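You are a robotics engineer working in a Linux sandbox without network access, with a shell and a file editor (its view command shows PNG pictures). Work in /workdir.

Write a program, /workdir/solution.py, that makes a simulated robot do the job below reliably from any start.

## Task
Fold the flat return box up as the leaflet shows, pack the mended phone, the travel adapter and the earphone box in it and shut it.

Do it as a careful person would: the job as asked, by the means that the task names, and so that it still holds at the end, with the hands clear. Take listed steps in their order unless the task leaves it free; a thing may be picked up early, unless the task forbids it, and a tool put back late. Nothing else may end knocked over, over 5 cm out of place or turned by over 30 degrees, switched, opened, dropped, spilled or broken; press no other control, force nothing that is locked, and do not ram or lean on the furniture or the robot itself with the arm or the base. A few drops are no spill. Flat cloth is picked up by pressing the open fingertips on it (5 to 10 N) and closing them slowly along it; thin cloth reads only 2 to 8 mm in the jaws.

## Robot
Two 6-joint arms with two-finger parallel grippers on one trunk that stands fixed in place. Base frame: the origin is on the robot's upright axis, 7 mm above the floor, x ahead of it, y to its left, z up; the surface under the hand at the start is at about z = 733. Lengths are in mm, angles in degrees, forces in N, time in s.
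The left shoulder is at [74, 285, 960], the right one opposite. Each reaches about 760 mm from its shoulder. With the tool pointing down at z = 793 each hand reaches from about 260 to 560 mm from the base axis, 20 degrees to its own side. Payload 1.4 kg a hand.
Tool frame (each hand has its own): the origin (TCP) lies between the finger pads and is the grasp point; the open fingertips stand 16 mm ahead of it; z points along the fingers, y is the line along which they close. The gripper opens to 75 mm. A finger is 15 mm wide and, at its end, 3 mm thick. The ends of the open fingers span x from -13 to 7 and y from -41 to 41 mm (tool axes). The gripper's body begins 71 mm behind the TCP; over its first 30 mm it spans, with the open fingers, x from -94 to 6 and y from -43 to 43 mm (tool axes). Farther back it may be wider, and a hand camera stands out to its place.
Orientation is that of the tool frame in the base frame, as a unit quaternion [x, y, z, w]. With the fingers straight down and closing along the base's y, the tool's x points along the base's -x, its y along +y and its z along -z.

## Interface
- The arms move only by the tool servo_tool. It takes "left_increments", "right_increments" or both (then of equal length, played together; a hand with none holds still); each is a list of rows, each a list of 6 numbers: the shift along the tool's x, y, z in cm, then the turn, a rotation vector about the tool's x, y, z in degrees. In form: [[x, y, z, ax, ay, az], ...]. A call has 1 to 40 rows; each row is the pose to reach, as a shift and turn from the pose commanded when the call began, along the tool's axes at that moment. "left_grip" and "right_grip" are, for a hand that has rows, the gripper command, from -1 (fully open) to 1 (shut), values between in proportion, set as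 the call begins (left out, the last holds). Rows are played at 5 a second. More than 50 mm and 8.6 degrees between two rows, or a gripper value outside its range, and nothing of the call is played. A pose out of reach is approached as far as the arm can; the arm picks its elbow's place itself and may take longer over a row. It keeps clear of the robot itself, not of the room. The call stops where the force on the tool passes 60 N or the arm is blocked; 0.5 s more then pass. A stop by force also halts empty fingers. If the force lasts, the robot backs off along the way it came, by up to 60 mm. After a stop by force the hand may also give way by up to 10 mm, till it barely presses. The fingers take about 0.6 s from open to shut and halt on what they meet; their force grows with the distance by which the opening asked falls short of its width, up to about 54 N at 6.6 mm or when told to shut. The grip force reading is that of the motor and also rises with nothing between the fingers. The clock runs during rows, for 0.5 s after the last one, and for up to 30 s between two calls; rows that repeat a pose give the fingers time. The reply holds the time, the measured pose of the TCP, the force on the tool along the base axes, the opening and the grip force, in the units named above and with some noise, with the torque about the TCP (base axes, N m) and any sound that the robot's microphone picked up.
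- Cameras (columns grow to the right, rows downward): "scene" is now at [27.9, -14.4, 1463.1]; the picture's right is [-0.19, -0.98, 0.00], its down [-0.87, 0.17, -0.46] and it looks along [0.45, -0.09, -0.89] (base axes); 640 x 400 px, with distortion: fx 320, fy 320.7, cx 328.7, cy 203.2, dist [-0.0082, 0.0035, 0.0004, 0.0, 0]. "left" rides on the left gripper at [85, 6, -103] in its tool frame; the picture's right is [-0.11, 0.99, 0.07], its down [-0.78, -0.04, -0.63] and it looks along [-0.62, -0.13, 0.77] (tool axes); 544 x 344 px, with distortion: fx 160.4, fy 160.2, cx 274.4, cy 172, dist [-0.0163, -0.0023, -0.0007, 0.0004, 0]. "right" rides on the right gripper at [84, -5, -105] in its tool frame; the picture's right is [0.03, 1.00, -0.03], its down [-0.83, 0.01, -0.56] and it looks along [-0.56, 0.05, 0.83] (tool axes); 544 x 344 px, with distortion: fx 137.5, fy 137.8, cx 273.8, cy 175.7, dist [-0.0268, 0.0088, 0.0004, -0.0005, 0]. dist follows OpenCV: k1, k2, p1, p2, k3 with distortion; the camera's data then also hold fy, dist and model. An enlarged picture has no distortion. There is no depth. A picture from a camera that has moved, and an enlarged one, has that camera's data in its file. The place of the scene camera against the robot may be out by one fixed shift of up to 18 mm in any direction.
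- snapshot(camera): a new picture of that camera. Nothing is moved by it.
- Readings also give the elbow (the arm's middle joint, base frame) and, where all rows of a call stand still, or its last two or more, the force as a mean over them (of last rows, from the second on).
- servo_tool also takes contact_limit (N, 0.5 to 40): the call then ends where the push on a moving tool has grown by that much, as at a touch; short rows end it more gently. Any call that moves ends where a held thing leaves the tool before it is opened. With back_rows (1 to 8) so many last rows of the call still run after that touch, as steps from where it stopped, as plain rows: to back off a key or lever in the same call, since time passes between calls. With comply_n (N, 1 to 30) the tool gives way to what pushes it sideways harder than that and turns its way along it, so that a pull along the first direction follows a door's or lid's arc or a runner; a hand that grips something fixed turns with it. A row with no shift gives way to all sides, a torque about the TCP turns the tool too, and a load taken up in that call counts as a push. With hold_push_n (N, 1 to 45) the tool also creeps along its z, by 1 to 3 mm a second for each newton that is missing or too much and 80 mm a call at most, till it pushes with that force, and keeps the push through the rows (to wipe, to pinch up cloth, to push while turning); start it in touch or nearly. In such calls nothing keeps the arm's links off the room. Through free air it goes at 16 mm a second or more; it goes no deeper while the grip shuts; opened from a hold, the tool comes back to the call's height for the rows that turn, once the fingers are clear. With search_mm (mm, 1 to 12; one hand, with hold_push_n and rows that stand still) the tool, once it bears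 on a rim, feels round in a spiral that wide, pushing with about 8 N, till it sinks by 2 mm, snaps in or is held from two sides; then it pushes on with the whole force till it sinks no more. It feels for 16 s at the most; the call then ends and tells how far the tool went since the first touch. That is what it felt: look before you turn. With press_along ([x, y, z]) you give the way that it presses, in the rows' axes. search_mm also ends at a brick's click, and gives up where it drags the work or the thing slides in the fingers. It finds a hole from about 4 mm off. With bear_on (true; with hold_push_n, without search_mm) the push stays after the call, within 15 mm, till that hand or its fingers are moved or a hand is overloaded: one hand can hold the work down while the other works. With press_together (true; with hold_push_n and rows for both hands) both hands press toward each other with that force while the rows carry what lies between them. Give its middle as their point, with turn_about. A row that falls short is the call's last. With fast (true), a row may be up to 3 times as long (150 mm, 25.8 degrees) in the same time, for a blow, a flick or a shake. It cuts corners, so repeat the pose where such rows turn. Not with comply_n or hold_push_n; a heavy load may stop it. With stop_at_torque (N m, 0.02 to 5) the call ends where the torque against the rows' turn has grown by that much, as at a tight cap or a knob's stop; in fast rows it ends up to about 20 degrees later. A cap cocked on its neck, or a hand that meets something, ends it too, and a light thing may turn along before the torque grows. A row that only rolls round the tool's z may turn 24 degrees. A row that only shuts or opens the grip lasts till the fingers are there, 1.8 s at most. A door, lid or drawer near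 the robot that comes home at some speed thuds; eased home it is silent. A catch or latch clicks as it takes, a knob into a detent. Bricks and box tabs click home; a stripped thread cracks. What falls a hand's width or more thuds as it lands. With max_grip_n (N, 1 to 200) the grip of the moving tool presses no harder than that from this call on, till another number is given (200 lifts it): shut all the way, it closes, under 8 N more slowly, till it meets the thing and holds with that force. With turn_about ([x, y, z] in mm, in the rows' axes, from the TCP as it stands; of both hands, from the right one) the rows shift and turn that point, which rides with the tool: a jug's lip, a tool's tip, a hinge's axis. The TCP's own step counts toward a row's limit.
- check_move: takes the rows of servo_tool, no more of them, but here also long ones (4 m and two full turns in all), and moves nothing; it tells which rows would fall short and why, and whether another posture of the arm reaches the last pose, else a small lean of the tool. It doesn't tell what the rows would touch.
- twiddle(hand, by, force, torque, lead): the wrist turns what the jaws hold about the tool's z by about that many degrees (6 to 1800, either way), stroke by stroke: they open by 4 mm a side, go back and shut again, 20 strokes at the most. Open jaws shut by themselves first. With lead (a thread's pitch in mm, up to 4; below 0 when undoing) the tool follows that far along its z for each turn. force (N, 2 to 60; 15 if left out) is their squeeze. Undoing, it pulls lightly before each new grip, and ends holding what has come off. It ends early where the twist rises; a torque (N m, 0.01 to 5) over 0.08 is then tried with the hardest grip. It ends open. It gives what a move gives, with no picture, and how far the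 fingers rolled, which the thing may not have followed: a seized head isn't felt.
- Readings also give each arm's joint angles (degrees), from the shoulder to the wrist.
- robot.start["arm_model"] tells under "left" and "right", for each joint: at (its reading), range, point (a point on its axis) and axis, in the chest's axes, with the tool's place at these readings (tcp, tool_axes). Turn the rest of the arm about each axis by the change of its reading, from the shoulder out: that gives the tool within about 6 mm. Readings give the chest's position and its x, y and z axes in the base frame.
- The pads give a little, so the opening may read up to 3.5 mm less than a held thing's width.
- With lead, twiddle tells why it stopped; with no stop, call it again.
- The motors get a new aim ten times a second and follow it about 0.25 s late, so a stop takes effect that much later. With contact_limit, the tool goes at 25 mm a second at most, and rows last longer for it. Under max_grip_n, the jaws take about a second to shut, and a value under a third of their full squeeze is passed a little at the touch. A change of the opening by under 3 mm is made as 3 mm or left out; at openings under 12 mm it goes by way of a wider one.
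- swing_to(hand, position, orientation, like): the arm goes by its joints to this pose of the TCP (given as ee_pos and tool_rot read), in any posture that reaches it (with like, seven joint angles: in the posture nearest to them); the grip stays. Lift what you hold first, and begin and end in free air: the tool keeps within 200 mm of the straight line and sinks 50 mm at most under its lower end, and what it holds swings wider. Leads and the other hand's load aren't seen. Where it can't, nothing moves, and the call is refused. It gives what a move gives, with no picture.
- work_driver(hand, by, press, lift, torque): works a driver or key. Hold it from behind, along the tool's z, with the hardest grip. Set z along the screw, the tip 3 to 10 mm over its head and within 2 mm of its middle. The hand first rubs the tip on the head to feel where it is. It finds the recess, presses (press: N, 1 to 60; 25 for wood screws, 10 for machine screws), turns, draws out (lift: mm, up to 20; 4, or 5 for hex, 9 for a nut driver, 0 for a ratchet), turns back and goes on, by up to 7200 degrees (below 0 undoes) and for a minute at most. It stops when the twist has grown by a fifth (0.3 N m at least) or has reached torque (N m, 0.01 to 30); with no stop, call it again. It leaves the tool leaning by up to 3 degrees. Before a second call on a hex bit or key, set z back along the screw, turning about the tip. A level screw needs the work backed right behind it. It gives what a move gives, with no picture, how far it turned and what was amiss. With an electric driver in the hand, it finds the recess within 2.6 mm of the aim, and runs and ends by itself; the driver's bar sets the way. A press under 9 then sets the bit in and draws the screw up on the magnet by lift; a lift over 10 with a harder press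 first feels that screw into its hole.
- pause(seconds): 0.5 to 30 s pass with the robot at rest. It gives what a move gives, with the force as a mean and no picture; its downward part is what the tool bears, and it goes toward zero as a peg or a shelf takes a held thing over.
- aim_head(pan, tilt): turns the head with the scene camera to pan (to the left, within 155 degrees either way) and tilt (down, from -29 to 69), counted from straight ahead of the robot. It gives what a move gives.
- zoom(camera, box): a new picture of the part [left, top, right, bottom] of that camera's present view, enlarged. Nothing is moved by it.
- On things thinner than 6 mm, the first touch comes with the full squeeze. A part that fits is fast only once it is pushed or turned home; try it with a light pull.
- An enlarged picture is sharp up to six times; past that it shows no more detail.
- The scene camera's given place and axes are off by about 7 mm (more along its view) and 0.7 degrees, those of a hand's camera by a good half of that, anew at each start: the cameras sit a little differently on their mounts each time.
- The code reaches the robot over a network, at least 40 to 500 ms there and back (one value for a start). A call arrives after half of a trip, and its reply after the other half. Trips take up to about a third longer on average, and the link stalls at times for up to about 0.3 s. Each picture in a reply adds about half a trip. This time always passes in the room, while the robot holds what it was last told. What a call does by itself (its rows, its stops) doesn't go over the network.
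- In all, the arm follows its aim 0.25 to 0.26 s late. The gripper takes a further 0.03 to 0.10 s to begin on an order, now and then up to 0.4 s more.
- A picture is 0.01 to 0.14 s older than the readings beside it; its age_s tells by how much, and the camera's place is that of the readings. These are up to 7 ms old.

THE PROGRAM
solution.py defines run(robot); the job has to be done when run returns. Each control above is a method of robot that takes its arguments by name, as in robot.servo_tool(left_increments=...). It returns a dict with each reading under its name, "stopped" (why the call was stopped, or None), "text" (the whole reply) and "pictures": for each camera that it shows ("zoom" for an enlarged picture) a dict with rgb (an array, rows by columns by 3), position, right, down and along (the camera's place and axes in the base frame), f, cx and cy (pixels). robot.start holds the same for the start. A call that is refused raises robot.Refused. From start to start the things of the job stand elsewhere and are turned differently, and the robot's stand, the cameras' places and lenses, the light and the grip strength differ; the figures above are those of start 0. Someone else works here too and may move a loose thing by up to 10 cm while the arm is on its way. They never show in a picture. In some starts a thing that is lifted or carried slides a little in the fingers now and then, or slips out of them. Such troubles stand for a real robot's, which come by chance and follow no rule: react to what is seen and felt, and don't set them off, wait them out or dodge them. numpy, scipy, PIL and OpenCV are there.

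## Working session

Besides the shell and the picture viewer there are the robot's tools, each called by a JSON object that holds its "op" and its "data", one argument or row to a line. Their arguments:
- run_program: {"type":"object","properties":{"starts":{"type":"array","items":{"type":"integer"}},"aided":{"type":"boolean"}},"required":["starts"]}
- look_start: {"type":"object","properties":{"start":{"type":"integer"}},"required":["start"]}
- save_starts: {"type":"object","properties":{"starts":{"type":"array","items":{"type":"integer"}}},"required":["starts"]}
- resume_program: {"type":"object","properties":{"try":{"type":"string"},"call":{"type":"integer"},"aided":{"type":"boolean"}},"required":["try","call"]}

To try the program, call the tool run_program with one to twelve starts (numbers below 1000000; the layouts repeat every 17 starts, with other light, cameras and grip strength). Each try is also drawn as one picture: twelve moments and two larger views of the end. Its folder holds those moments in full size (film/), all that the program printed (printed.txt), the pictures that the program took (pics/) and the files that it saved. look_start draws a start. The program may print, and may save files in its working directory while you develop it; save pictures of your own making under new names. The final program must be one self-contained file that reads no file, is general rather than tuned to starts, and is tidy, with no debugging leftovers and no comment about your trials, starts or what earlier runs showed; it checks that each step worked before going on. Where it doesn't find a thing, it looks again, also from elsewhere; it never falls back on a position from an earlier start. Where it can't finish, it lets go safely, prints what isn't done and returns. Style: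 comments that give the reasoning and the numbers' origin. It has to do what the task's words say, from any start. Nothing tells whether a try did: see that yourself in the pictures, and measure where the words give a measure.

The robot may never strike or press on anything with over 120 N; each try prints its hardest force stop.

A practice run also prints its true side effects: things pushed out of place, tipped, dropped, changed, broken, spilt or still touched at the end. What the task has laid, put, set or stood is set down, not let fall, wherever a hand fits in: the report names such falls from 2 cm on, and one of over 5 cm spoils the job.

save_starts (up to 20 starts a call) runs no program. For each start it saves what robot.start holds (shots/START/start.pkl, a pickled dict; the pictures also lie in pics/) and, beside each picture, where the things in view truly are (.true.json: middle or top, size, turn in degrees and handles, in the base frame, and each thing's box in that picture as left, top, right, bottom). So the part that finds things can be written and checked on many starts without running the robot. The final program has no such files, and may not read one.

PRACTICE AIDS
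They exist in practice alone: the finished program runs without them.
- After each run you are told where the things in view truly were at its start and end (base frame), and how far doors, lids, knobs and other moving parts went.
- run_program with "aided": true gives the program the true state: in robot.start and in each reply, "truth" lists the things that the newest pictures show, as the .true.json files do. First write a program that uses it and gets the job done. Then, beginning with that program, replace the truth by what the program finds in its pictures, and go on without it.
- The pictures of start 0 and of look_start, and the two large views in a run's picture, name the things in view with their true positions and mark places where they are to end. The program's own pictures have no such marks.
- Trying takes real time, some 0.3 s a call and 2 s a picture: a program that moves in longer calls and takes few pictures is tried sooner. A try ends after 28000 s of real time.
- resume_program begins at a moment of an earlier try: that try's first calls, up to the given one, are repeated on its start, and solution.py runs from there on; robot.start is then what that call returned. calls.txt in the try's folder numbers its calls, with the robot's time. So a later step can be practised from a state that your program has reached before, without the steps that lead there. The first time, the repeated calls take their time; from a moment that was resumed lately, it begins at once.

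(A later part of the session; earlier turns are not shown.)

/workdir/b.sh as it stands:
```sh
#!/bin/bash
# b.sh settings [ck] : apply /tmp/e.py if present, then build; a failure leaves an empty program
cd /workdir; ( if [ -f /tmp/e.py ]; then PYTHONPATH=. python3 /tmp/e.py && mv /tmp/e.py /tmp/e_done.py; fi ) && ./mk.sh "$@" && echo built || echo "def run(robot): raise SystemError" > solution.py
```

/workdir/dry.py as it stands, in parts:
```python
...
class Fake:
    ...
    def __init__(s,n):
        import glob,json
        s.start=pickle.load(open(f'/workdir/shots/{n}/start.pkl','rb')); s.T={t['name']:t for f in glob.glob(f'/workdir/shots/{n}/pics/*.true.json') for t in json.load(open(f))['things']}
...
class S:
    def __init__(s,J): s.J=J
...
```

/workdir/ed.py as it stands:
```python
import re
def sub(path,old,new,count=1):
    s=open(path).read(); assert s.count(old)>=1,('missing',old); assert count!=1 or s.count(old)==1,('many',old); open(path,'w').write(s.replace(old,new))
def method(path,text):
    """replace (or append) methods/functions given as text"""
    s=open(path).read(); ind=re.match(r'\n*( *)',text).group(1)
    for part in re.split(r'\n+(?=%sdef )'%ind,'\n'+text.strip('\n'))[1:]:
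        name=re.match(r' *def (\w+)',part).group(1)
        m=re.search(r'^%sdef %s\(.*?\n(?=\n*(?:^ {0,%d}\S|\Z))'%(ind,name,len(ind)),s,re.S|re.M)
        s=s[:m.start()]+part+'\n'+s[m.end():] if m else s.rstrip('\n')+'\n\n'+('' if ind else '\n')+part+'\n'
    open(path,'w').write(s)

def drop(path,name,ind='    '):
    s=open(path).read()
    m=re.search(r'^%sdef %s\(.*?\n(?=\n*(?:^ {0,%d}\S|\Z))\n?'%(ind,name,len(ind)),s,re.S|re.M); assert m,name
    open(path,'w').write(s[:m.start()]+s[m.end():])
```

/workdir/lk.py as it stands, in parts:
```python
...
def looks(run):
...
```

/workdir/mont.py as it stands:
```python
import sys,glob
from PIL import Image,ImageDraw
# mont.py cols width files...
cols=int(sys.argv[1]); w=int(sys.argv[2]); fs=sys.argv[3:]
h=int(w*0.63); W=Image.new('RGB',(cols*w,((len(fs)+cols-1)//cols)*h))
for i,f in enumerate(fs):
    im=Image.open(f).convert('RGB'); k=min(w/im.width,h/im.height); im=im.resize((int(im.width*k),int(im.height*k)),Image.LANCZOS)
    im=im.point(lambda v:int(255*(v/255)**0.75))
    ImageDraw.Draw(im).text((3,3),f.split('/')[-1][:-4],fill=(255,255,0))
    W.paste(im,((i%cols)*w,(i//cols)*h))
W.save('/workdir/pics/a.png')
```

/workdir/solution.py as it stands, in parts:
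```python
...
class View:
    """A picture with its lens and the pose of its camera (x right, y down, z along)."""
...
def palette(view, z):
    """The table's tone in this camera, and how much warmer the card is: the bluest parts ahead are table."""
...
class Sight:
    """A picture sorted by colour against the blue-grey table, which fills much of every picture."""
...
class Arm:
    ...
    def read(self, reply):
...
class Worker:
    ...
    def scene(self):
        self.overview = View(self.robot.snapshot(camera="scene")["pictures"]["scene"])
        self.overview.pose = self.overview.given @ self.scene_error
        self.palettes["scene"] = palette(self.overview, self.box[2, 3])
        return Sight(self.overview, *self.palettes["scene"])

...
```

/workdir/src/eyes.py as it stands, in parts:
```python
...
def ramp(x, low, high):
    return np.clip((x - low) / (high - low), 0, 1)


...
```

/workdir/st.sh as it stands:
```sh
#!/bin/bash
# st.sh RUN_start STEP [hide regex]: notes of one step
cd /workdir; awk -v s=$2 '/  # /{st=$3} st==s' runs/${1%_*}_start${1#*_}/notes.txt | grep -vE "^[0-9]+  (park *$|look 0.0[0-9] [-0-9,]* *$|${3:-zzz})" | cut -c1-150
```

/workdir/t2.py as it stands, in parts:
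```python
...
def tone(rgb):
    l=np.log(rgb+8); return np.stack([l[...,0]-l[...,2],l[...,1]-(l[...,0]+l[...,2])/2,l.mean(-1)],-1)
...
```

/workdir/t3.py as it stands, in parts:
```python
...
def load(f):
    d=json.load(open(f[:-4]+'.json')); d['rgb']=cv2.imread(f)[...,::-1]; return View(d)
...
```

```bash
cd /workdir && for i in 13 14 15; do ./st.sh 092_39 $i; done; ls runs/092_start39/pics | tail -14 | tr '\n' ' '; sed -n '/def palette/,/^def search/p;/^class Sight/,/def box_mask/p;/def find_item/,/^def fit_box/p' src/eyes.py
```

```text
284  # 13 pack 326,-17,0
289  pinch r -1,-94,27 F 0,0,1 w2 
290  brought r -2,-95,27 F 0,0,2 w2 BOX -1,-3,-1 
293  park BOX -1,-3,-1 
294  look 0.06 1,-1,0 ls 90/90 rs 90/90
298  scene phone 1.95 2,-1,1
300  hand phone 1.92 3,-1,1
305  at item l 152,187,9 F 0,0,0 w64 
306  grip l 151,188,5 F 0,0,1 w45 
307 STOP stopped in row 4 (left hand): the held thing left the tool; the commanded pose is now the measured one []
308  down l 154,187,27 F 0,1,-1 phone@156,187,8 y153 t0 
311  out l 155,188,79 F 1,0,-1 w6 
311 AT pack:1547 travel:986 move:759 play:727
318 AGAIN pack a move was cut short: stopped in row 4 (left hand): the held thing left the tool; the commanded pose is now the measured one
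320  in box phone 0.21 290,-152,-81
323  scene phone 1.95 1,0,0
325  hand phone 1.93 1,0,0
327  at item l 159,184,7 F 0,1,1 w64 
328  grip l 159,184,7 F 0,1,1 w45 
329  carry l 156,185,24 F 3,-1,-2 w45 phone@153,189,22 y152 t1 
330  carry l 33,3,72 F -4,2,0 w45 back=40 lid=-0 BOX 5,-14,-11 phone@24,28,72 y101 t1 
336  low l 37,4,20 F 2,-1,-2 w45 BOX 5,-14,-11 phone@26,29,18 y101 t1 
338  down l 38,3,11 F -1,1,2 w45 BOX 5,-14,-11 phone@27,28,12 y101 t0 
340  out l 40,3,78 F 0,0,-1 w52 BOX 5,-14,-11 
342  park BOX 5,-14,-11 
343  in box phone 1.93 0,1,0
343  # 14 pack 420,-16,0
343  park BOX 5,-14,-11 
344 LOOK! 0.18 3,-5,3
348  scene ta 1.99 10,-4,1
350  hand ta 1.99 13,-3,2
352  at item r 177,-192,8 F 0,0,1 w54 
353  grip r 176,-192,5 F -2,-1,4 w37 
354  carry r 177,-191,23 F 1,1,-2 w37 ta@177,-205,26 y-97 t1 
355  carry r -25,51,72 F -1,-1,-1 w37 BOX -1,3,1 phone@27,28,12 y100 t0 ta@-26,36,76 y-91 t1 
362  low r -22,45,17 F 1,1,-1 w37 BOX -1,3,1 phone@30,29,12 y97 t0 ta@-23,29,20 y-92 t1 
364  down r -22,46,10 F -1,0,2 w37 BOX -1,3,1 ta@-23,31,14 y-92 t1 
366  out r -22,43,76 F 1,1,-1 w44 BOX -1,3,1 phone@32,29,12 y96 t0 
368  park BOX -1,3,1 
369  in box ta 1.68 -10,9,0
369  # 15 pack 426,-31,-11
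369  park BOX -1,3,1 
372  pinch r -2,-91,26 F -1,0,1 w2 phone@32,31,12 y96 t0 ta@-23,32,14 y-92 t0 
373  brought r -2,-95,26 F 1,0,2 w2 BOX 5,-6,-3 phone@31,30,12 y97 t0 ta@-23,31,14 y-92 t0 
376  park BOX 5,-6,-3 
377  look 0.07 1,-1,1 ls 89/90 rs 91/90
381  scene eb 1.81 3,-1,1
383  hand eb 1.73 1,1,1
389  at item r -61,-280,6 F 1,0,0 w62 
390  grip r -61,-280,6 F 0,-1,-1 w42 eb@-55,-282,10 y168 t0 
391  carry r -55,-279,29 F 0,-1,0 w42 eb@-49,-282,32 y168 t1 
392  carry r -21,-42,75 F -2,-1,-2 w42 eb@-19,-42,78 y-90 t0 
396  low r -20,-43,20 F 1,-1,1 w42 eb@-21,-42,24 y-90 t0 
398  down r -22,-44,9 F -1,0,4 w42 eb@-22,-43,14 y-90 t0 
400  out r -23,-46,78 F 0,1,-1 w50 eb@-24,-43,12 y-90 t0 
403  in box eb 1.19 3,4,1
403 AGAIN pack it did not hold
405  in box eb 1.19 3,4,1
408  scene eb 0.71 -128,-403,3
414 AT pack:1537 find:1482
417 AGAIN pack the earphone box is not to be seen
417 GAVE UP 15 packing the earphone box
418  end 
460_zoom.json 460_zoom.png 461_zoom.json 461_zoom.png 462_zoom.json 462_zoom.png 464_left.json 464_left.png 467_right.json 467_right.png 472_zoom.json 472_zoom.png 473_zoom.json 473_zoom.png def palette(view, z):
    """The table's tone in this camera, and how much warmer the card is: the bluest parts ahead are table."""
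    pixels = view.project(grid(np.arange(340, 720, CELL), np.arange(-450, 450, CELL)) + z * EZ)
    tones = sample(tone_of(view.rgb), pixels)[view.inside(pixels)]
    table = np.median(tones[tones[:, 0] < np.percentile(tones[:, 0], 50)], 0)
    warmth = tones[:, 0] - table[0]
    return table, np.median(np.r_[0.6, warmth[(warmth > 0.42) & (warmth < 1.1)]])


def box_solids(view, box, angles):
    return [view.project(apply(box @ t, CORNERS[name])) for name, t in panel_poses(angles).items()]


class Sight:
class Sight:
    """A picture sorted by colour against the blue-grey table, which fills much of every picture."""
    """A picture sorted by colour against the blue-grey table, which fills much of every picture."""


    def __init__(self, view, table, card):
    def __init__(self, view, table, card):
        self.view = view
        self.view = view
        tone = tone_of(view.rgb)
        tone = tone_of(view.rgb)
        near = (np.abs(tone - table) < (0.11, 0.06, 0.4)).all(-1)
        near = (np.abs(tone - table) < (0.11, 0.06, 0.4)).all(-1)
        warmth, green, light = np.moveaxis(np.float32(tone - (np.median(tone[near], 0) if near.mean() > 0.05 else table)), -1, 0)
        warmth, green, light = np.moveaxis(np.float32(tone - (np.median(tone[near], 0) if near.mean() > 0.05 else table)), -1, 0)
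        self.tone = np.dstack([warmth, green, light])  # DEV
        self.tone = np.dstack([warmth, green, light])  # DEV
        # Grey things (arms, floor, adapter) are about 0.22 warmer than the table, the card about 0.6.
        # Grey things (arms, floor, adapter) are about 0.22 warmer than the table, the card about 0.6.
        self.table = ramp(np.abs(warmth), 0.16, 0.09) * ramp(np.abs(green), 0.1, 0.05) * ramp(light, -0.6, -0.4) * ramp(light, 0.3, 0.18)
        self.table = ramp(np.abs(warmth), 0.16, 0.09) * ramp(np.abs(green), 0.1, 0.05) * ramp(light, -0.6, -0.4) * ramp(light, 0.3, 0.18)
        hue = green / np.maximum(warmth, 0.1)         # red -0.3, orange -0.1 to 0.2, yellow 0.35
        hue = green / np.maximum(warmth, 0.1)         # red -0.3, orange -0.1 to 0.2, yellow 0.35
        # Red against green tells orange from card (0.43 of its warmth) even where glare makes it pale.
        # Red against green tells orange from card (0.43 of its warmth) even where glare makes it pale.
        orange = ramp((warmth / 2 - green) / card, 0.56, 0.68) * ramp(np.abs(hue - 0.03), 0.27, 0.2)
        orange = ramp((warmth / 2 - green) / card, 0.56, 0.68) * ramp(np.abs(hue - 0.03), 0.27, 0.2)
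        self.card = ramp(warmth / card, 0.5, 0.7) * ramp(warmth / card, 2.1, 1.8)
        self.card = ramp(warmth / card, 0.5, 0.7) * ramp(warmth / card, 2.1, 1.8)
        self.colour = {"blue": ramp(warmth, -0.09, -0.18),
        self.colour = {"blue": ramp(warmth, -0.09, -0.18),
                       "orange": orange,
                       "orange": orange,
                       "white": ramp(light, 0.08, 0.2) * (1 - self.card) * ramp(np.abs(warmth - 0.25), 0.25, 0.15)}
                       "white": ramp(light, 0.08, 0.2) * (1 - self.card) * ramp(np.abs(warmth - 0.25), 0.25, 0.15)}
        # What is neither card nor table may hide the card, so it hardly counts against it.
        # What is neither card nor table may hide the card, so it hardly counts against it.
        self.evidence = np.float32(1.05 * self.card - 0.95 * self.table - 0.05)
        self.evidence = np.float32(1.05 * self.card - 0.95 * self.table - 0.05)
        # The open flutes make a cut edge a dark line.
        # The open flutes make a cut edge a dark line.
        lines = cv2.morphologyEx(light, cv2.MORPH_BLACKHAT, disc(5))
        lines = cv2.morphologyEx(light, cv2.MORPH_BLACKHAT, disc(5))
        self.flutes = cv2.GaussianBlur(np.float32(ramp(lines, 0.05, 0.45) * cv2.dilate(self.card, disc(3))), (0, 0), 1.5)
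        self.flutes = cv2.GaussianBlur(np.float32(ramp(lines, 0.05, 0.45) * cv2.dilate(self.card, disc(3))), (0, 0), 1.5)


    def from_above(self, image, z):
    def from_above(self, image, z):
        pixels = self.view.project(PLAN + z * EZ)
        pixels = self.view.project(PLAN + z * EZ)
        return sample(np.float32(image), pixels) * self.view.inside(pixels)
        return sample(np.float32(image), pixels) * self.view.inside(pixels)


    def box_score(self, boxes, angles, edged):
    def box_score(self, boxes, angles, edged):
        """For a stack of poses and angles: card covered less table covered, plus cut edges that lie on dark lines."""
        """For a stack of poses and angles: card covered less table covered, plus cut edges that lie on dark lines."""
        view, poses = self.view, panel_poses(angles)
        view, poses = self.view, panel_poses(angles)
        total = np.array([masked_sum(self.evidence, silhouette(self.card.shape, c)) for c in zip(*box_solids(view, boxes, angles))])
        total = np.array([masked_sum(self.evidence, silhouette(self.card.shape, c)) for c in zip(*box_solids(view, boxes, angles))])
        for name in [n for n in edged if len(CUT_EDGES.get(n, ()))]:
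        for name in [n for n in edged if len(CUT_EDGES.get(n, ()))]:
            t, edge = boxes @ poses[name], CUT_EDGES[name]
            t, edge = boxes @ poses[name], CUT_EDGES[name]
            points = apply(t, edge[:, :3])
            points = apply(t, edge[:, :3])
            to_eye = view.pose[:3, 3] - points
            to_eye = view.pose[:3, 3] - points
            facing = (edge[:, 3:] @ np.swapaxes(t[:, :3, :3], 1, 2) * to_eye).sum(-1) / np.linalg.norm(to_eye, axis=-1)
            facing = (edge[:, 3:] @ np.swapaxes(t[:, :3, :3], 1, 2) * to_eye).sum(-1) / np.linalg.norm(to_eye, axis=-1)
            pixels = view.project(points)
            pixels = view.project(points)
            total += 30 * (sample(self.flutes, pixels) * view.inside(pixels) * ramp(facing, 0.2, 0.7)).sum(1)
            total += 30 * (sample(self.flutes, pixels) * view.inside(pixels) * ramp(facing, 0.2, 0.7)).sum(1)
        return total
        return total


    def box_mask(self, box, angles):
    def box_mask(self, box, angles):
        return silhouette(self.card.shape, box_solids(self.view, box, angles))

    def misfit(self, box, angles):
        """The share of the outline that has table just inside it or card just outside."""
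        mask = self.box_mask(box, angles)
        inner = cv2.erode(mask, disc(3)) - cv2.erode(mask, disc(6))
        outer = cv2.dilate(mask, disc(6)) - cv2.dilate(mask, disc(3))
        wrong = masked_sum(self.table, inner) + masked_sum(self.card, outer)
        return (wrong + 20) / (wrong + masked_sum(self.card, inner) + 20)

    def find_item(self, item, z, where):
    def find_item(self, item, z, where):
        """The best match (score up to 2, pose) for an item that lies at height z on the cells `where` of the plan."""
        """The best match (score up to 2, pose) for an item that lies at height z on the cells `where` of the plan."""
        length, width, height = item.size
        length, width, height = item.size
        own = self.colour[item.colour]
        own = self.colour[item.colour]
        foreign = np.maximum((1 - self.table) * (1 - self.card), own)
        foreign = np.maximum((1 - self.table) * (1 - self.card), own)
        maps = [self.from_above(m, z + height / 2) for m in (1 - foreign, own)]
        maps = [self.from_above(m, z + height / 2) for m in (1 - foreign, own)]
        if item.colour != "blue":          # the phone's white keys lie within its blue frame
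        if item.colour != "blue":          # the phone's white keys lie within its blue frame
            maps[1] *= 1 - cv2.morphologyEx(np.uint8(self.from_above(cv2.dilate(self.colour["blue"], disc(1)), z + height / 2) > 0.7),
            maps[1] *= 1 - cv2.morphologyEx(np.uint8(self.from_above(cv2.dilate(self.colour["blue"], disc(1)), z + height / 2) > 0.7),
                                            cv2.MORPH_CLOSE, disc(int(26 / CELL)))
                                            cv2.MORPH_CLOSE, disc(int(26 / CELL)))
        matches = []
        matches = []
        for yaw in range(0, 180, 12):
        for yaw in range(0, 180, 12):
            depth = depth_in(yaw, -length / 2, length / 2, width / 2)[60:-60, 60:-60]
            depth = depth_in(yaw, -length / 2, length / 2, width / 2)[60:-60, 60:-60]
            inside, ring = depth > 0, (depth < -14) & (depth > -28)
            inside, ring = depth > 0, (depth < -14) & (depth > -28)
            # An item fills its rectangle, lies free all round (unlike the labels and cases of the
            # An item fills its rectangle, lies free all round (unlike the labels and cases of the
            # chargers' row) and shows its colour on a good part of it.
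            # chargers' row) and shows its colour on a good part of it.
            score = summed(maps[0], ring / ring.sum() - inside / inside.sum()) + np.minimum(summed(maps[1], inside / inside.sum()) / item.share, 1)
            score = summed(maps[0], ring / ring.sum() - inside / inside.sum()) + np.minimum(summed(maps[1], inside / inside.sum()) / item.share, 1)
            cell = np.unravel_index((score * where).argmax(), score.shape)
            cell = np.unravel_index((score * where).argmax(), score.shape)
            matches.append((score[cell] * where[cell], *PLAN[cell][:2], yaw))
            matches.append((score[cell] * where[cell], *PLAN[cell][:2], yaw))
        match, *guess = max(matches)
        match, *guess = max(matches)
        corners = np.array([(x, y, h) for x in (-length / 2, length / 2) for y in (-width / 2, width / 2) for h in (0, height)])
        corners = np.array([(x, y, h) for x in (-length / 2, length / 2) for y in (-width / 2, width / 2) for h in (0, height)])
        evidence = np.float32(own + foreign - 1)
        evidence = np.float32(own + foreign - 1)


        def fit(p):
        def fit(p):
            solids = self.view.project(apply(flat_pose(p[0], p[1], z, p[2]), corners * p[3][:, None, None]))
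            solids = self.view.project(apply(flat_pose(p[0], p[1], z, p[2]), corners * p[3][:, None, None]))
            return 3 * np.array([masked_sum(evidence, silhouette(own.shape, [s])) for s in solids])
            return 3 * np.array([masked_sum(evidence, silhouette(own.shape, [s])) for s in solids])
        p, _ = search(fit, guess + [1], [(g - 20, g + 20) for g in guess] + [(0.85, 1.15)], 30)
        p, _ = search(fit, guess + [1], [(g - 20, g + 20) for g in guess] + [(0.85, 1.15)], 30)
        # The pins of a Europlug are 19 mm apart; x is to point their way.
        # The pins of a Europlug are 19 mm apart; x is to point their way.
        pins = [(length / 2 * p[3] + x, y, height / 2) for x in range(5, 17, 2) for y in (-11.5, -9.5, -7.5, 7.5, 9.5, 11.5)]
        pins = [(length / 2 * p[3] + x, y, height / 2) for x in range(5, 17, 2) for y in (-11.5, -9.5, -7.5, 7.5, 9.5, 11.5)]
        ways = [flat_pose(p[0], p[1], z, p[2] + turn) for turn in (0, 180)]
        ways = [flat_pose(p[0], p[1], z, p[2] + turn) for turn in (0, 180)]
        return match, max(ways, key=lambda way: sample(np.float32(foreign), self.view.project(apply(way, pins))).sum())
        return match, max(ways, key=lambda way: sample(np.float32(foreign), self.view.project(apply(way, pins))).sum())




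def fit_box(sights, box, angles, ranges, shift, turn):
def fit_box(sights, box, angles, ranges, shift, turn):
    """The box's place, and the folds named in ranges, that explain the pictures best; first the fit's score."""
    names = list(ranges)

    def state(p):
        return flat_pose(p[0], p[1], box[2, 3], p[2]), {**angles, **dict(zip(names, p[3:]))}
    guess = [box[0, 3], box[1, 3], yaw_of(box)]
    bounds = [(g - d, g + d) for g, d in zip(guess, (shift, shift, turn))] + list(ranges.values())
    p, best = search(lambda p: sum(s.box_score(*state(p), names) for s in sights), guess + [angles[n] for n in names], bounds)
    return (best, *state(p))


BLANK_EDGES = np.vstack(list(CUT_EDGES.values()))


def blank_edges(view, camera, reach):
    """Where the flat blank's edges show within so many pixels of their predicted places."""
    points, normals = BLANK_EDGES[:, :3].copy(), BLANK_EDGES[:, 3:]
    # An edge turned away shows its upper rim; of one that faces the camera, the upper third still looks like card.
    points[:, 2] = np.where(((camera[:3, 3] - points) * normals).sum(1) > 0, 1.9, CARD)
    pixels = view.project(points, camera)
    along = view.project(points + np.cross(EZ, normals), camera) - pixels
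    out = np.c_[along[:, 1], -along[:, 0]] / (np.linalg.norm(along, axis=1)[:, None] + 1e-9)
    out *= np.sign(((view.project(points + normals, camera) - pixels) * out).sum(1))[:, None]
    steps = np.arange(-reach - 3, reach + 3.01, 0.5)
    profile = sample(view.rgb, pixels[:, None] + steps[None, :, None] * out[:, None])
    warmth = profile[..., 0] - profile[..., 2]
    drop, steps = warmth[:, :-4] - warmth[:, 4:], steps[2:-2]
    rows, window = np.arange(len(points)), np.arange(-4, 5)
    peak = 4 + (drop * np.exp(-0.5 * (steps / reach) ** 2))[:, 4:-4].argmax(1)
    weights = np.clip(drop[rows[:, None], peak[:, None] + window] - 0.2 * drop[rows, peak][:, None], 0, None)
    found = pixels + (steps[peak] + 0.5 * (weights @ window) / (weights.sum(1) + 1e-9))[:, None] * out
    bluer_outside = profile[rows, peak + 7, 2] > 1.05 * profile[rows, peak - 3, 2]
    good = view.inside(found, 4) & view.inside(pixels) & (drop[rows, peak] > 12) & bluer_outside
    return points[good], found[good], out[good]


def aim_at_blank(view, camera):
    """Turn a roughly known camera (box frame) so that the flat blank's outline falls on the card's."""
    warmth = cv2.GaussianBlur(view.rgb[..., 0] - view.rgb[..., 2], (0, 0), 2.5)
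    probes = np.stack([BLANK_EDGES[::2, :3] + side * BLANK_EDGES[::2, 3:] for side in (-8, 8)])

    def contrast(candidate):
        pixels = view.project(probes, candidate)
        within, without = sample(warmth, pixels)
        return ((within - without) * view.inside(pixels).all(0)).sum()
    return max((camera @ twist(np.array([0, 0, 0, a, b, roll])) for roll in range(-6, 7, 3)
                for a in np.arange(-14, 14.1, 1.4) for b in np.arange(-11.2, 11.3, 1.4)), key=contrast)


def locate_camera(view, camera):
    """The camera's pose in the frame of the flat blank, with its covariance; None if the edges don't match."""
    for reach in (10, 8, 5, 3, 2, 2):
        points, found, out = blank_edges(view, camera, reach)
        if len(points) < 60:
            return None

        def residuals(motion):
            return ((view.project(points, camera @ twist(motion)) - found) * out).sum(1)
        for _ in range(3):
            r = residuals(np.zeros(6))
            j = np.stack([(residuals(0.01 * e) - r) / 0.01 for e in np.eye(6)], 1)
            weight = 1 / (1 + (4 * r / reach) ** 2)
            normal = j.T @ (j * weight[:, None])
            camera = camera @ twist(-np.linalg.solve(normal + 0.01 * reach ** 2 * np.eye(6), j.T @ (weight * r)))
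    # An edge is found to about half a pixel.
    return (camera, 0.25 * np.linalg.inv(normal + 1e-6 * np.eye(6))) if np.median(np.abs(r)) < 0.5 else None
```

```bash
cd /workdir && ls runs/092_start39/pics/*.png | tail -24 | xargs -n1 basename | tr '\n' ' '; python3 - <<'E'
import pickle
L=pickle.load(open('runs/092_start39/log.pkl','rb'))
print([i for n,k,r,i in L if n in('zoom','snapshot')][-24:])
E
```

```text
395_zoom.png 396_zoom.png 397_zoom.png 398_zoom.png 399_zoom.png 400_zoom.png 402_right.png 422_zoom.png 430_zoom.png 431_zoom.png 432_zoom.png 433_zoom.png 434_zoom.png 436_right.png 457_zoom.png 458_zoom.png 459_zoom.png 460_zoom.png 461_zoom.png 462_zoom.png 464_left.png 467_right.png 472_zoom.png 473_zoom.png [343, 344, 345, 346, 347, 348, 350, 369, 377, 378, 379, 380, 381, 383, 403, 404, 405, 406, 407, 408, 410, 413, 417, 418]
```

```bash
cd /workdir && P=runs/092_start39/pics; python3 mont.py 2 1100 $P/457_zoom.png $P/396_zoom.png
```

```text
(no output)
```

View /workdir/pics/a.png

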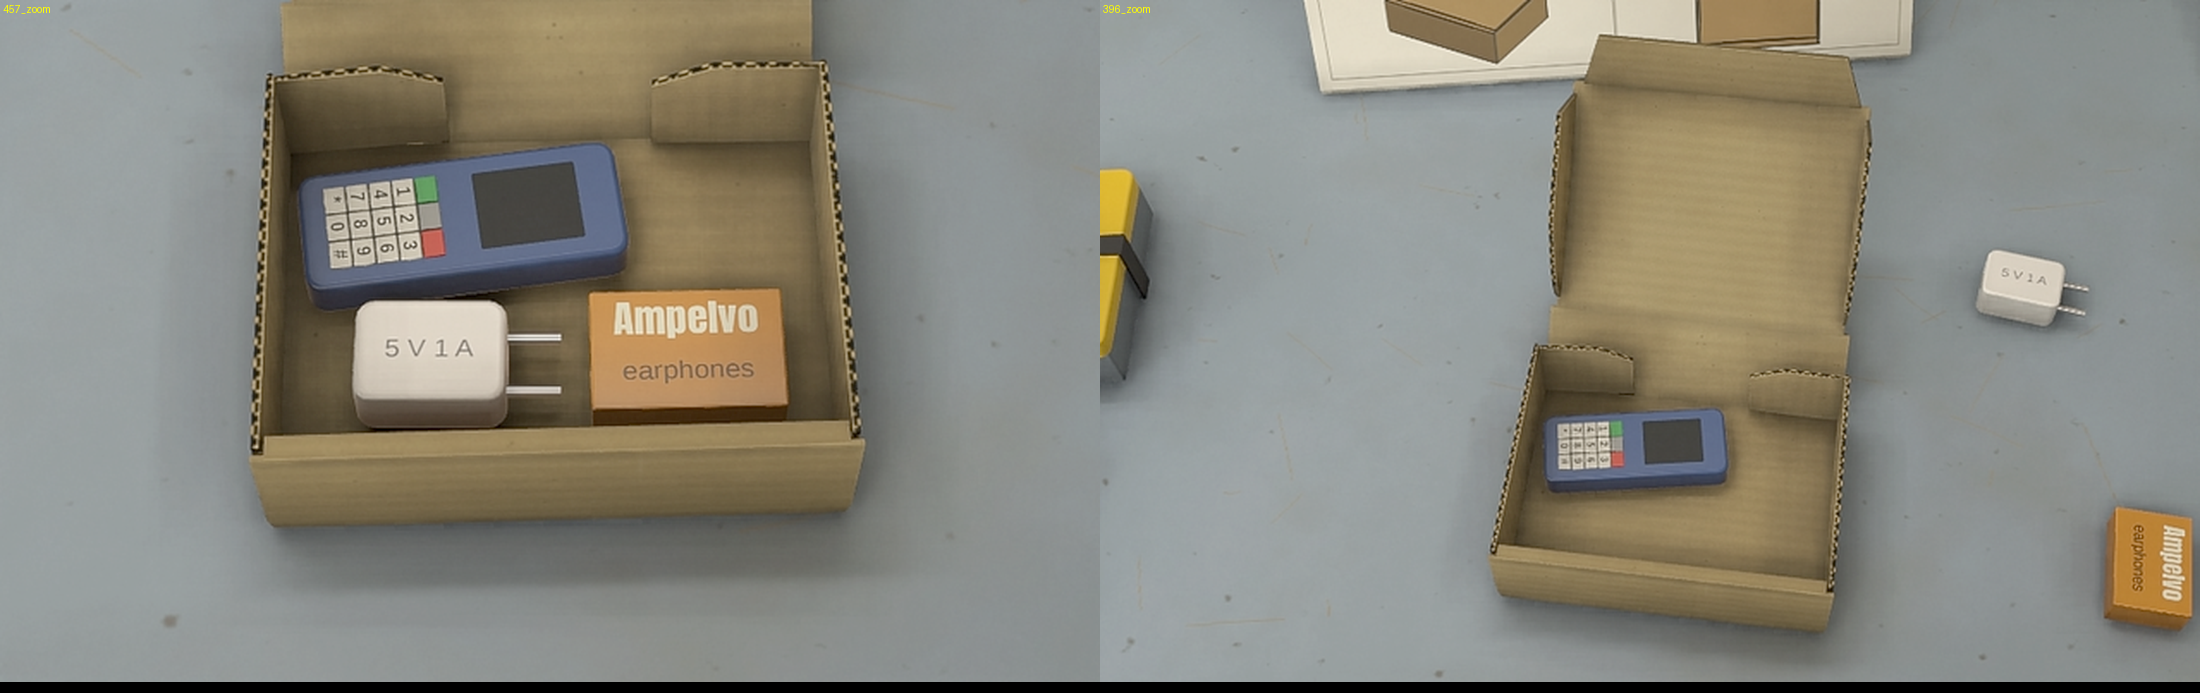

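```bash
cd /workdir && cat lk.py | head -24; cat > /tmp/o.py <<'E'
import sys,pickle,json,glob
exec(open('/workdir/solution.py').read())
from PIL import Image
def load(f):
    d=json.load(open(f[:-4]+'.json')); d['rgb']=np.array(Image.open(f).convert('RGB')); return View(d)
L=pickle.load(open('runs/092_start39/looks.pkl','rb'))[-1]
S=Sight(load('runs/092_start39/pics/457_zoom.png'),*L['pal']['scene']); card=L['pal']['scene'][1]
k=S.tone.shape[1]/1100
for n,(x,y) in dict(eb=(690,395),eb2=(770,330),eb3=(600,310),side=(690,417),floor=(700,230),wall=(550,490),ear=(350,110),dark=(300,150)).items():
    w,g,l=S.tone[int(y*k)-2:int(y*k)+3,int(x*k)-2:int(x*k)+3].mean((0,1)); print(n,np.round([w/card,g/w,(w/2-g)/card,l],2))
print(card)
for n in range(17):
    st=pickle.load(open(f'shots/{n}/start.pkl','rb')); v=View(st['pictures']['scene']); T={t['name']:t for t in json.load(open(glob.glob(f'shots/{n}/pics/*scene.true.json')[0]))['things']}
    z=T['flat return box']['centre'][2]; p=palette(v,z); S=Sight(v,*p); out=[]
    for nm in('earphone box','flat return box'):
        b=T[nm]['box']; c=[(b[0]+b[2])//2,(b[1]+b[3])//2]; r=7; w,g,l=np.moveaxis(S.tone[int(c[1])-r:int(c[1])+r,int(c[0])-r:int(c[0])+r],-1,0); out+=[np.round(np.percentile((w/2-g)/p[1],[25,50,90]),2),round(float(np.median(g/w)),2)]
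    print(n,round(p[1],2),*out)
E
python3 /tmp/o.py
```

```text
"""re-run looks offline: looks(run) yields (record, sights)"""
from t3 import *
def looks(run):
    P=[(f,load(f)) for f in sorted(glob.glob(run+'/pics/*.png'))]; i=0
    for r in pickle.load(open(run+'/looks.pkl','rb')):
        S=[]
        for k,(given,pose_) in enumerate(r['views']):
            c=[j for j,(f,v) in enumerate(P) if np.abs(v.given-given).max()<1e-3 and (j>=i if k==0 else j<i)]
            if not c: c=[min(range(len(P)),key=lambda j:np.abs((P[j][1].given-given)*[100,100,100,1]).max()+99*(j<i if k==0 else j>=i))]
            j=c[0] if k==0 else c[-1]; f,v=P[j]; v.pose=pose_; name=f[:-4].split('_')[-1]
            if k==0: i=j+1
            S.append(Sight(v,*r['pal']['scene' if name=='zoom' else name]))
        yield r,S
def draw(s,box,angles,col,im=None,names=None):
    im=np.ascontiguousarray(np.uint8(s.view.rgb[...,::-1])) if im is None else im
    for n,t in panel_poses(angles).items():
        if names is None or n in names: cv2.polylines(im,[np.int32(s.view.project(apply(box@t,CORNERS[n][1::2])))],True,col,1)
    return im
if __name__=='__main__':
    for r,S in looks(sys.argv[1]):
        if r['n']==int(sys.argv[2]):
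            ims=[draw(s,r['box'],r['angles'],(0,0,255),names=r['folds'] or None) for s in S]
            cv2.imwrite('pics/a.png',np.hstack([cv2.resize(m,None,fx=344/m.shape[0],fy=344/m.shape[0],interpolation=cv2.INTER_AREA) for m in ims]))
            for n in sys.argv[3:]:
eb [ 1.29  0.03  0.6  -0.04]
eb2 [ 1.6   0.08  0.68 -0.15]
eb3 [ 1.75  0.1   0.69 -0.08]
side [ 2.09  0.1   0.83 -1.54]
floor [ 0.99  0.14  0.35 -0.23]
wall [ 1.01  0.16  0.34 -0.48]
ear [ 0.99  0.15  0.35 -0.79]
dark [ 1.03  0.13  0.38 -1.47]
0.6279068
0 0.61 [0.8  0.98 1.06] 0.06 [0.39 0.39 0.4 ] 0.11
1 0.54 [0.47 0.77 0.83] 0.17 [0.3  0.31 0.31] 0.21Traceback (most recent call last):
  File "/tmp/o.py", line 16, in <module>
    b=T[nm]['box']; c=[(b[0]+b[2])//2,(b[1]+b[3])//2]; r=7; w,g,l=np.moveaxis(S.tone[int(c[1])-r:int(c[1])+r,int(c[0])-r:int(c[0])+r],-1,0); out+=[np.round(np.percentile((w/2-g)/p[1],[25,50,90]),2),round(float(np.median(g/w)),2)]
      ~~~~~^^^^^^^
KeyError: 'box'
```

```bash
cd /workdir && cat > /tmp/e.py <<'E'
from ed import *
sub('src/eyes.py','''"""The table's tone in this camera, and how much warmer the card is: the bluest parts ahead are table."""''','''"""The table's tone in this camera, and how much warmer and redder the card is: the bluest parts ahead are table."""''')
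sub('src/eyes.py','''    warmth = tones[:, 0] - table[0]
    return table, np.median(np.r_[0.6, warmth[(warmth > 0.42) & (warmth < 1.1)]])''','''    warmth, green, _ = (tones - table).T
    card = (warmth > 0.42) & (warmth < 1.1)
    return table, np.median(np.r_[0.6, warmth[card]]), np.median(np.r_[0.23, (warmth / 2 - green)[card]])''')
sub('src/eyes.py','def __init__(self, view, table, card):','def __init__(self, view, table, card, red=0.23):')
sub('src/eyes.py','''        # Red against green tells orange from card (0.43 of its warmth) even where glare makes it pale.
        orange = ramp((warmth / 2 - green) / card, 0.56, 0.68)''','''        # Red against green tells orange from card: even pale with glare, it has 0.15 more.
        orange = ramp(warmth / 2 - green - red, 0.07, 0.14)''')
E
./b.sh "" ; ls *.py | tr '\n' ' '; grep -l find_item *.py; sed -n 60,200p dry.py | cut -c1-220
```

```text
built
an1.py cal1.py cal2.py cal3.py cal4.py cal5.py dry.py ed.py geo.py lay.py lg.py lk.py mont.py off.py ortho.py reach.py scan.py solution.py stops.py t.py t1.py t2.py t3.py t4.py t5.py t6.py tr.py dry.py
solution.py
t3.py
t5.py
Arm.aim=aim; Rig.play=play; Arm.learn_friction=lambda *a:0; Rig.settle=lambda *a,**k:0; Rig.take=lambda *a:0
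LIM=float(os.environ.get('LIM',16)); OFF=np.array(eval(os.environ.get('OFF','0,0')))
def say(J,tag,a=None):
    x=['margin %.0f %s'%(stat[0],stat[2])]*int(stat[0]<5)+['%s %.0f'%(n,stat[i]) for n,i,k in(('hands',1,0),('wrists',3,0),('plate',4,0),('box',5,14)) if stat[i]+k<LIM]
    if x: print(' ',STEP,tag,*x)
    stat[:]=99,99,None,99,99,99
Worker.say=say
class S:
    def __init__(s,J): s.J=J
    def find_item(s,it,z,w):
        global ITEM; ITEM=it; t=s.J.robot.T[TN.get(it.name,it.name)]; return 2,flat_pose(*t['centre'][:2],z,t['yaw'])
def look(J,arm=None,folds=None):
    J.angles.update({n:f[1] for n,f in (folds or {}).items()}); return J.angles
def find_blank(J):
    J.park(*J.rig.arms)
    if J.table: return
    b=J.robot.T['flat return box']; J.box=flat_pose(*b['centre'],b['yaw']+90); J.table=T=Table.__new__(Table); T.top=T.taken=PLAN[...,0]*0
    T.station=lambda x,b,yaw=0:flat_pose(*(np.array([max(x,float(os.environ.get('EDGE',0))-b),-10.])+OFF),J.box[2,3],yaw); T.room=lambda p:40
def calibrate(J,poses):
    for arm in J.rig.arms:
        k=0
        for point,*turn in poses:
            target=tip_at(attitude(*turn, arm.sign), J.box[:3, 3] + np.multiply(point, (1, arm.sign, 1)))
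            if J.can_reach(arm,target): J.rig.move({arm:target},speed=160); k+=1; J.say('cal%d'%k)
        if k<len(poses): print('  poses',k,len(poses))
        J.park(arm)
Worker.look=look; Worker.find_blank=find_blank; Worker.calibrate=calibrate; Worker.zoom=Worker.hand_sight=lambda J,*a:S(J); Job.packed=lambda *a:(True,None)
_s=Arm.solve
def solve(a,t,near=None):
    global LASTP; q=_s(a,t,near); LASTP=(a.name,np.round(t[:3,3]),q if q is None else np.round(q)); return q
Arm.solve=solve
if __name__=='__main__':
    which=eval(sys.argv[1])
    for n in sys.argv[2:]:
        print('layout',n); JOB.clear(); J=Job(Fake(n))
        try:
            for STEP,(what,f,*a) in enumerate(J.steps()):
                if STEP in which: f(*a)
                elif STEP==0: J.find_blank(); J.box=J.table.station(420,-100); stat[:]=99,99,None,99,99,99
                elif STEP in(1,2): J.angles[a[0].name+' side']=90
                elif STEP in(3,4,5,6): J.angles[f'{a[0].name} {a[1]} ear']=85
                elif STEP==7: J.angles.update(front=90,top=81,inner=98)
                elif STEP==12: J.angles.update(dict.fromkeys(FOLDS,88),back=42,lid=0,flap=53,rock=0)
        except Failed as e: print(STEP,e,[f.name+':%d'%f.lineno for f in traceback.extract_tb(sys.exc_info()[2])][1:-1],LASTP)
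```

```bash
cd /workdir && cat t5.py | cut -c1-200; head -12 t3.py | cut -c1-200; cat src/table.py
```

```text
import pickle,json,glob,sys
exec(open('solution.py').read())
from PIL import Image
def vw(f):
    d=json.load(open(f[:-4]+'.json')); d['rgb']=np.array(Image.open(f).convert('RGB')); return View(d)
for run in sys.argv[1:]:
    S=pickle.load(open(run+'/start.pkl','rb')); v=View(S['pictures']['scene']); tr=json.load(open(glob.glob(run+'/pics/*scene.true.json')[0]))
    tr={t['name']:t for t in (tr if isinstance(tr,list) else tr['things'])}
    z=tr['flat return box']['centre'][2]-1.5; s=Sight(v,*palette(v,z)); out=[]
    for it,n in((ADAPTER,'travel adapter'),(EARPHONES,'earphone box')):
        if n not in tr: continue
        c=np.array(tr[n]['centre']); near=np.linalg.norm(PLAN[...,:2]-c[:2],axis=-1)<50
        m,p=s.find_item(it,z,near); m2,p2=s.find_item(it,z,~near&(PLAN[...,0]>250)&(PLAN[...,0]<760)&(abs(PLAN[...,1])<520))
        out.append('%.2f (%.2f %s) %4d'%(m,m2,I(p2[:2,3]),(yaw_of(p)-tr[n]['yaw']+90)%360-90))
    print(run,*out)
import sys,pickle,json,glob,time
exec(''.join(open(f'/workdir/src/{n}.py').read() for n in 'kin model eyes table'.split()))
np.set_printoptions(precision=1,suppress=True,linewidth=200)
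def load(f):
    d=json.load(open(f[:-4]+'.json')); d['rgb']=cv2.imread(f)[...,::-1]; return View(d)
if __name__=='__main__':
  out=[]
  for n in (19,24,27):
    v=load(f'runs/047_start{n}/pics/003_scene.png'); pal=palette(v,738)
    S=Sight(v,*pal); t0=time.time()
    B=max([fit_box([S],flat_pose(430,-50,740,y),{},{},220,55) for y in (0,90,180,270)],key=lambda r:r[0])[1]
    T=Table(S,B); st=[T.station(*a) for a in((430,-40),(430,-205),(322,60),(420,-100))]; print(st,time.time()-t0); t0=time.time()


# ---------------------------------------------------------------- the table
class Table:
    """Where the table bears the box and where other things stand, from a picture with the arms out of the way."""

    def __init__(self, sight, box):
        self.z = z = box[2, 3]
        bare = cv2.morphologyEx(np.uint8(sight.from_above(cv2.erode(sight.table, disc(1)), z) > 0.5), cv2.MORPH_OPEN, disc(2))
        blank = sight.from_above(cv2.dilate(sight.box_mask(box, {}), disc(3)), z) > 0.5
        # The floor may have the table's colour, but the table's dark rim parts them. The blank may cut
        # the top in two, so all parts that reach its middle count, and the hull closes the gaps.
        parts = cv2.connectedComponents(bare, connectivity=4)[1]
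        top = np.isin(parts, parts[(bare > 0) & (np.abs(PLAN[..., 0] - 500) < 120) & (np.abs(PLAN[..., 1]) < 430)])
        self.top = cv2.fillConvexPoly(np.zeros_like(bare), cv2.convexHull(cv2.findNonZero(np.uint8(top))), 1)
        self.taken = (cv2.erode(self.top, disc(3)) > 0) & (sight.from_above(sight.table, z) < 0.3) & ~blank

    def clash(self, yaw):
        """For each place of the box: how much the blank, with 35 mm round it for the fingers, covers other things."""
        depth = np.max([depth_in(yaw, *part) for part in ((-128, 125, 141), (-177, 268, 88), (135, 245, 128))], 0)
        return summed(self.taken, np.clip(1 + depth / 35, 0, 2) ** 3)

    def station(self, x, borne, yaw=0):
        """The clear place nearest to x ahead, with the point so far beyond the box's middle (borne) over the table."""
        off_top = summed(1 - self.top, depth_in(0, borne - 3, borne + 3, 70) > 0)
        cost = self.clash(yaw) + 100 * off_top + ((PLAN[..., 0] - x) / 2) ** 2 + ((PLAN[..., 1] + 5) / 8) ** 2
        return flat_pose(*PLAN[np.unravel_index(cost.argmin(), cost.shape)][:2], self.z, yaw)

    def room(self, point):
        """How far a point is from other things and from the table's rim."""
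        return np.linalg.norm(PLAN[self.taken | (self.top == 0)][:, :2] - point[:2], axis=1).min()

    def between_ends(self, points):
        """Whether points keep 35 mm from the table's ends, where a wall may stand."""
        return all(self.top[np.linalg.norm(PLAN[..., :2] - (np.clip(x, 400, 650), y), axis=-1) < 35].all() for x, y, _ in points)
```

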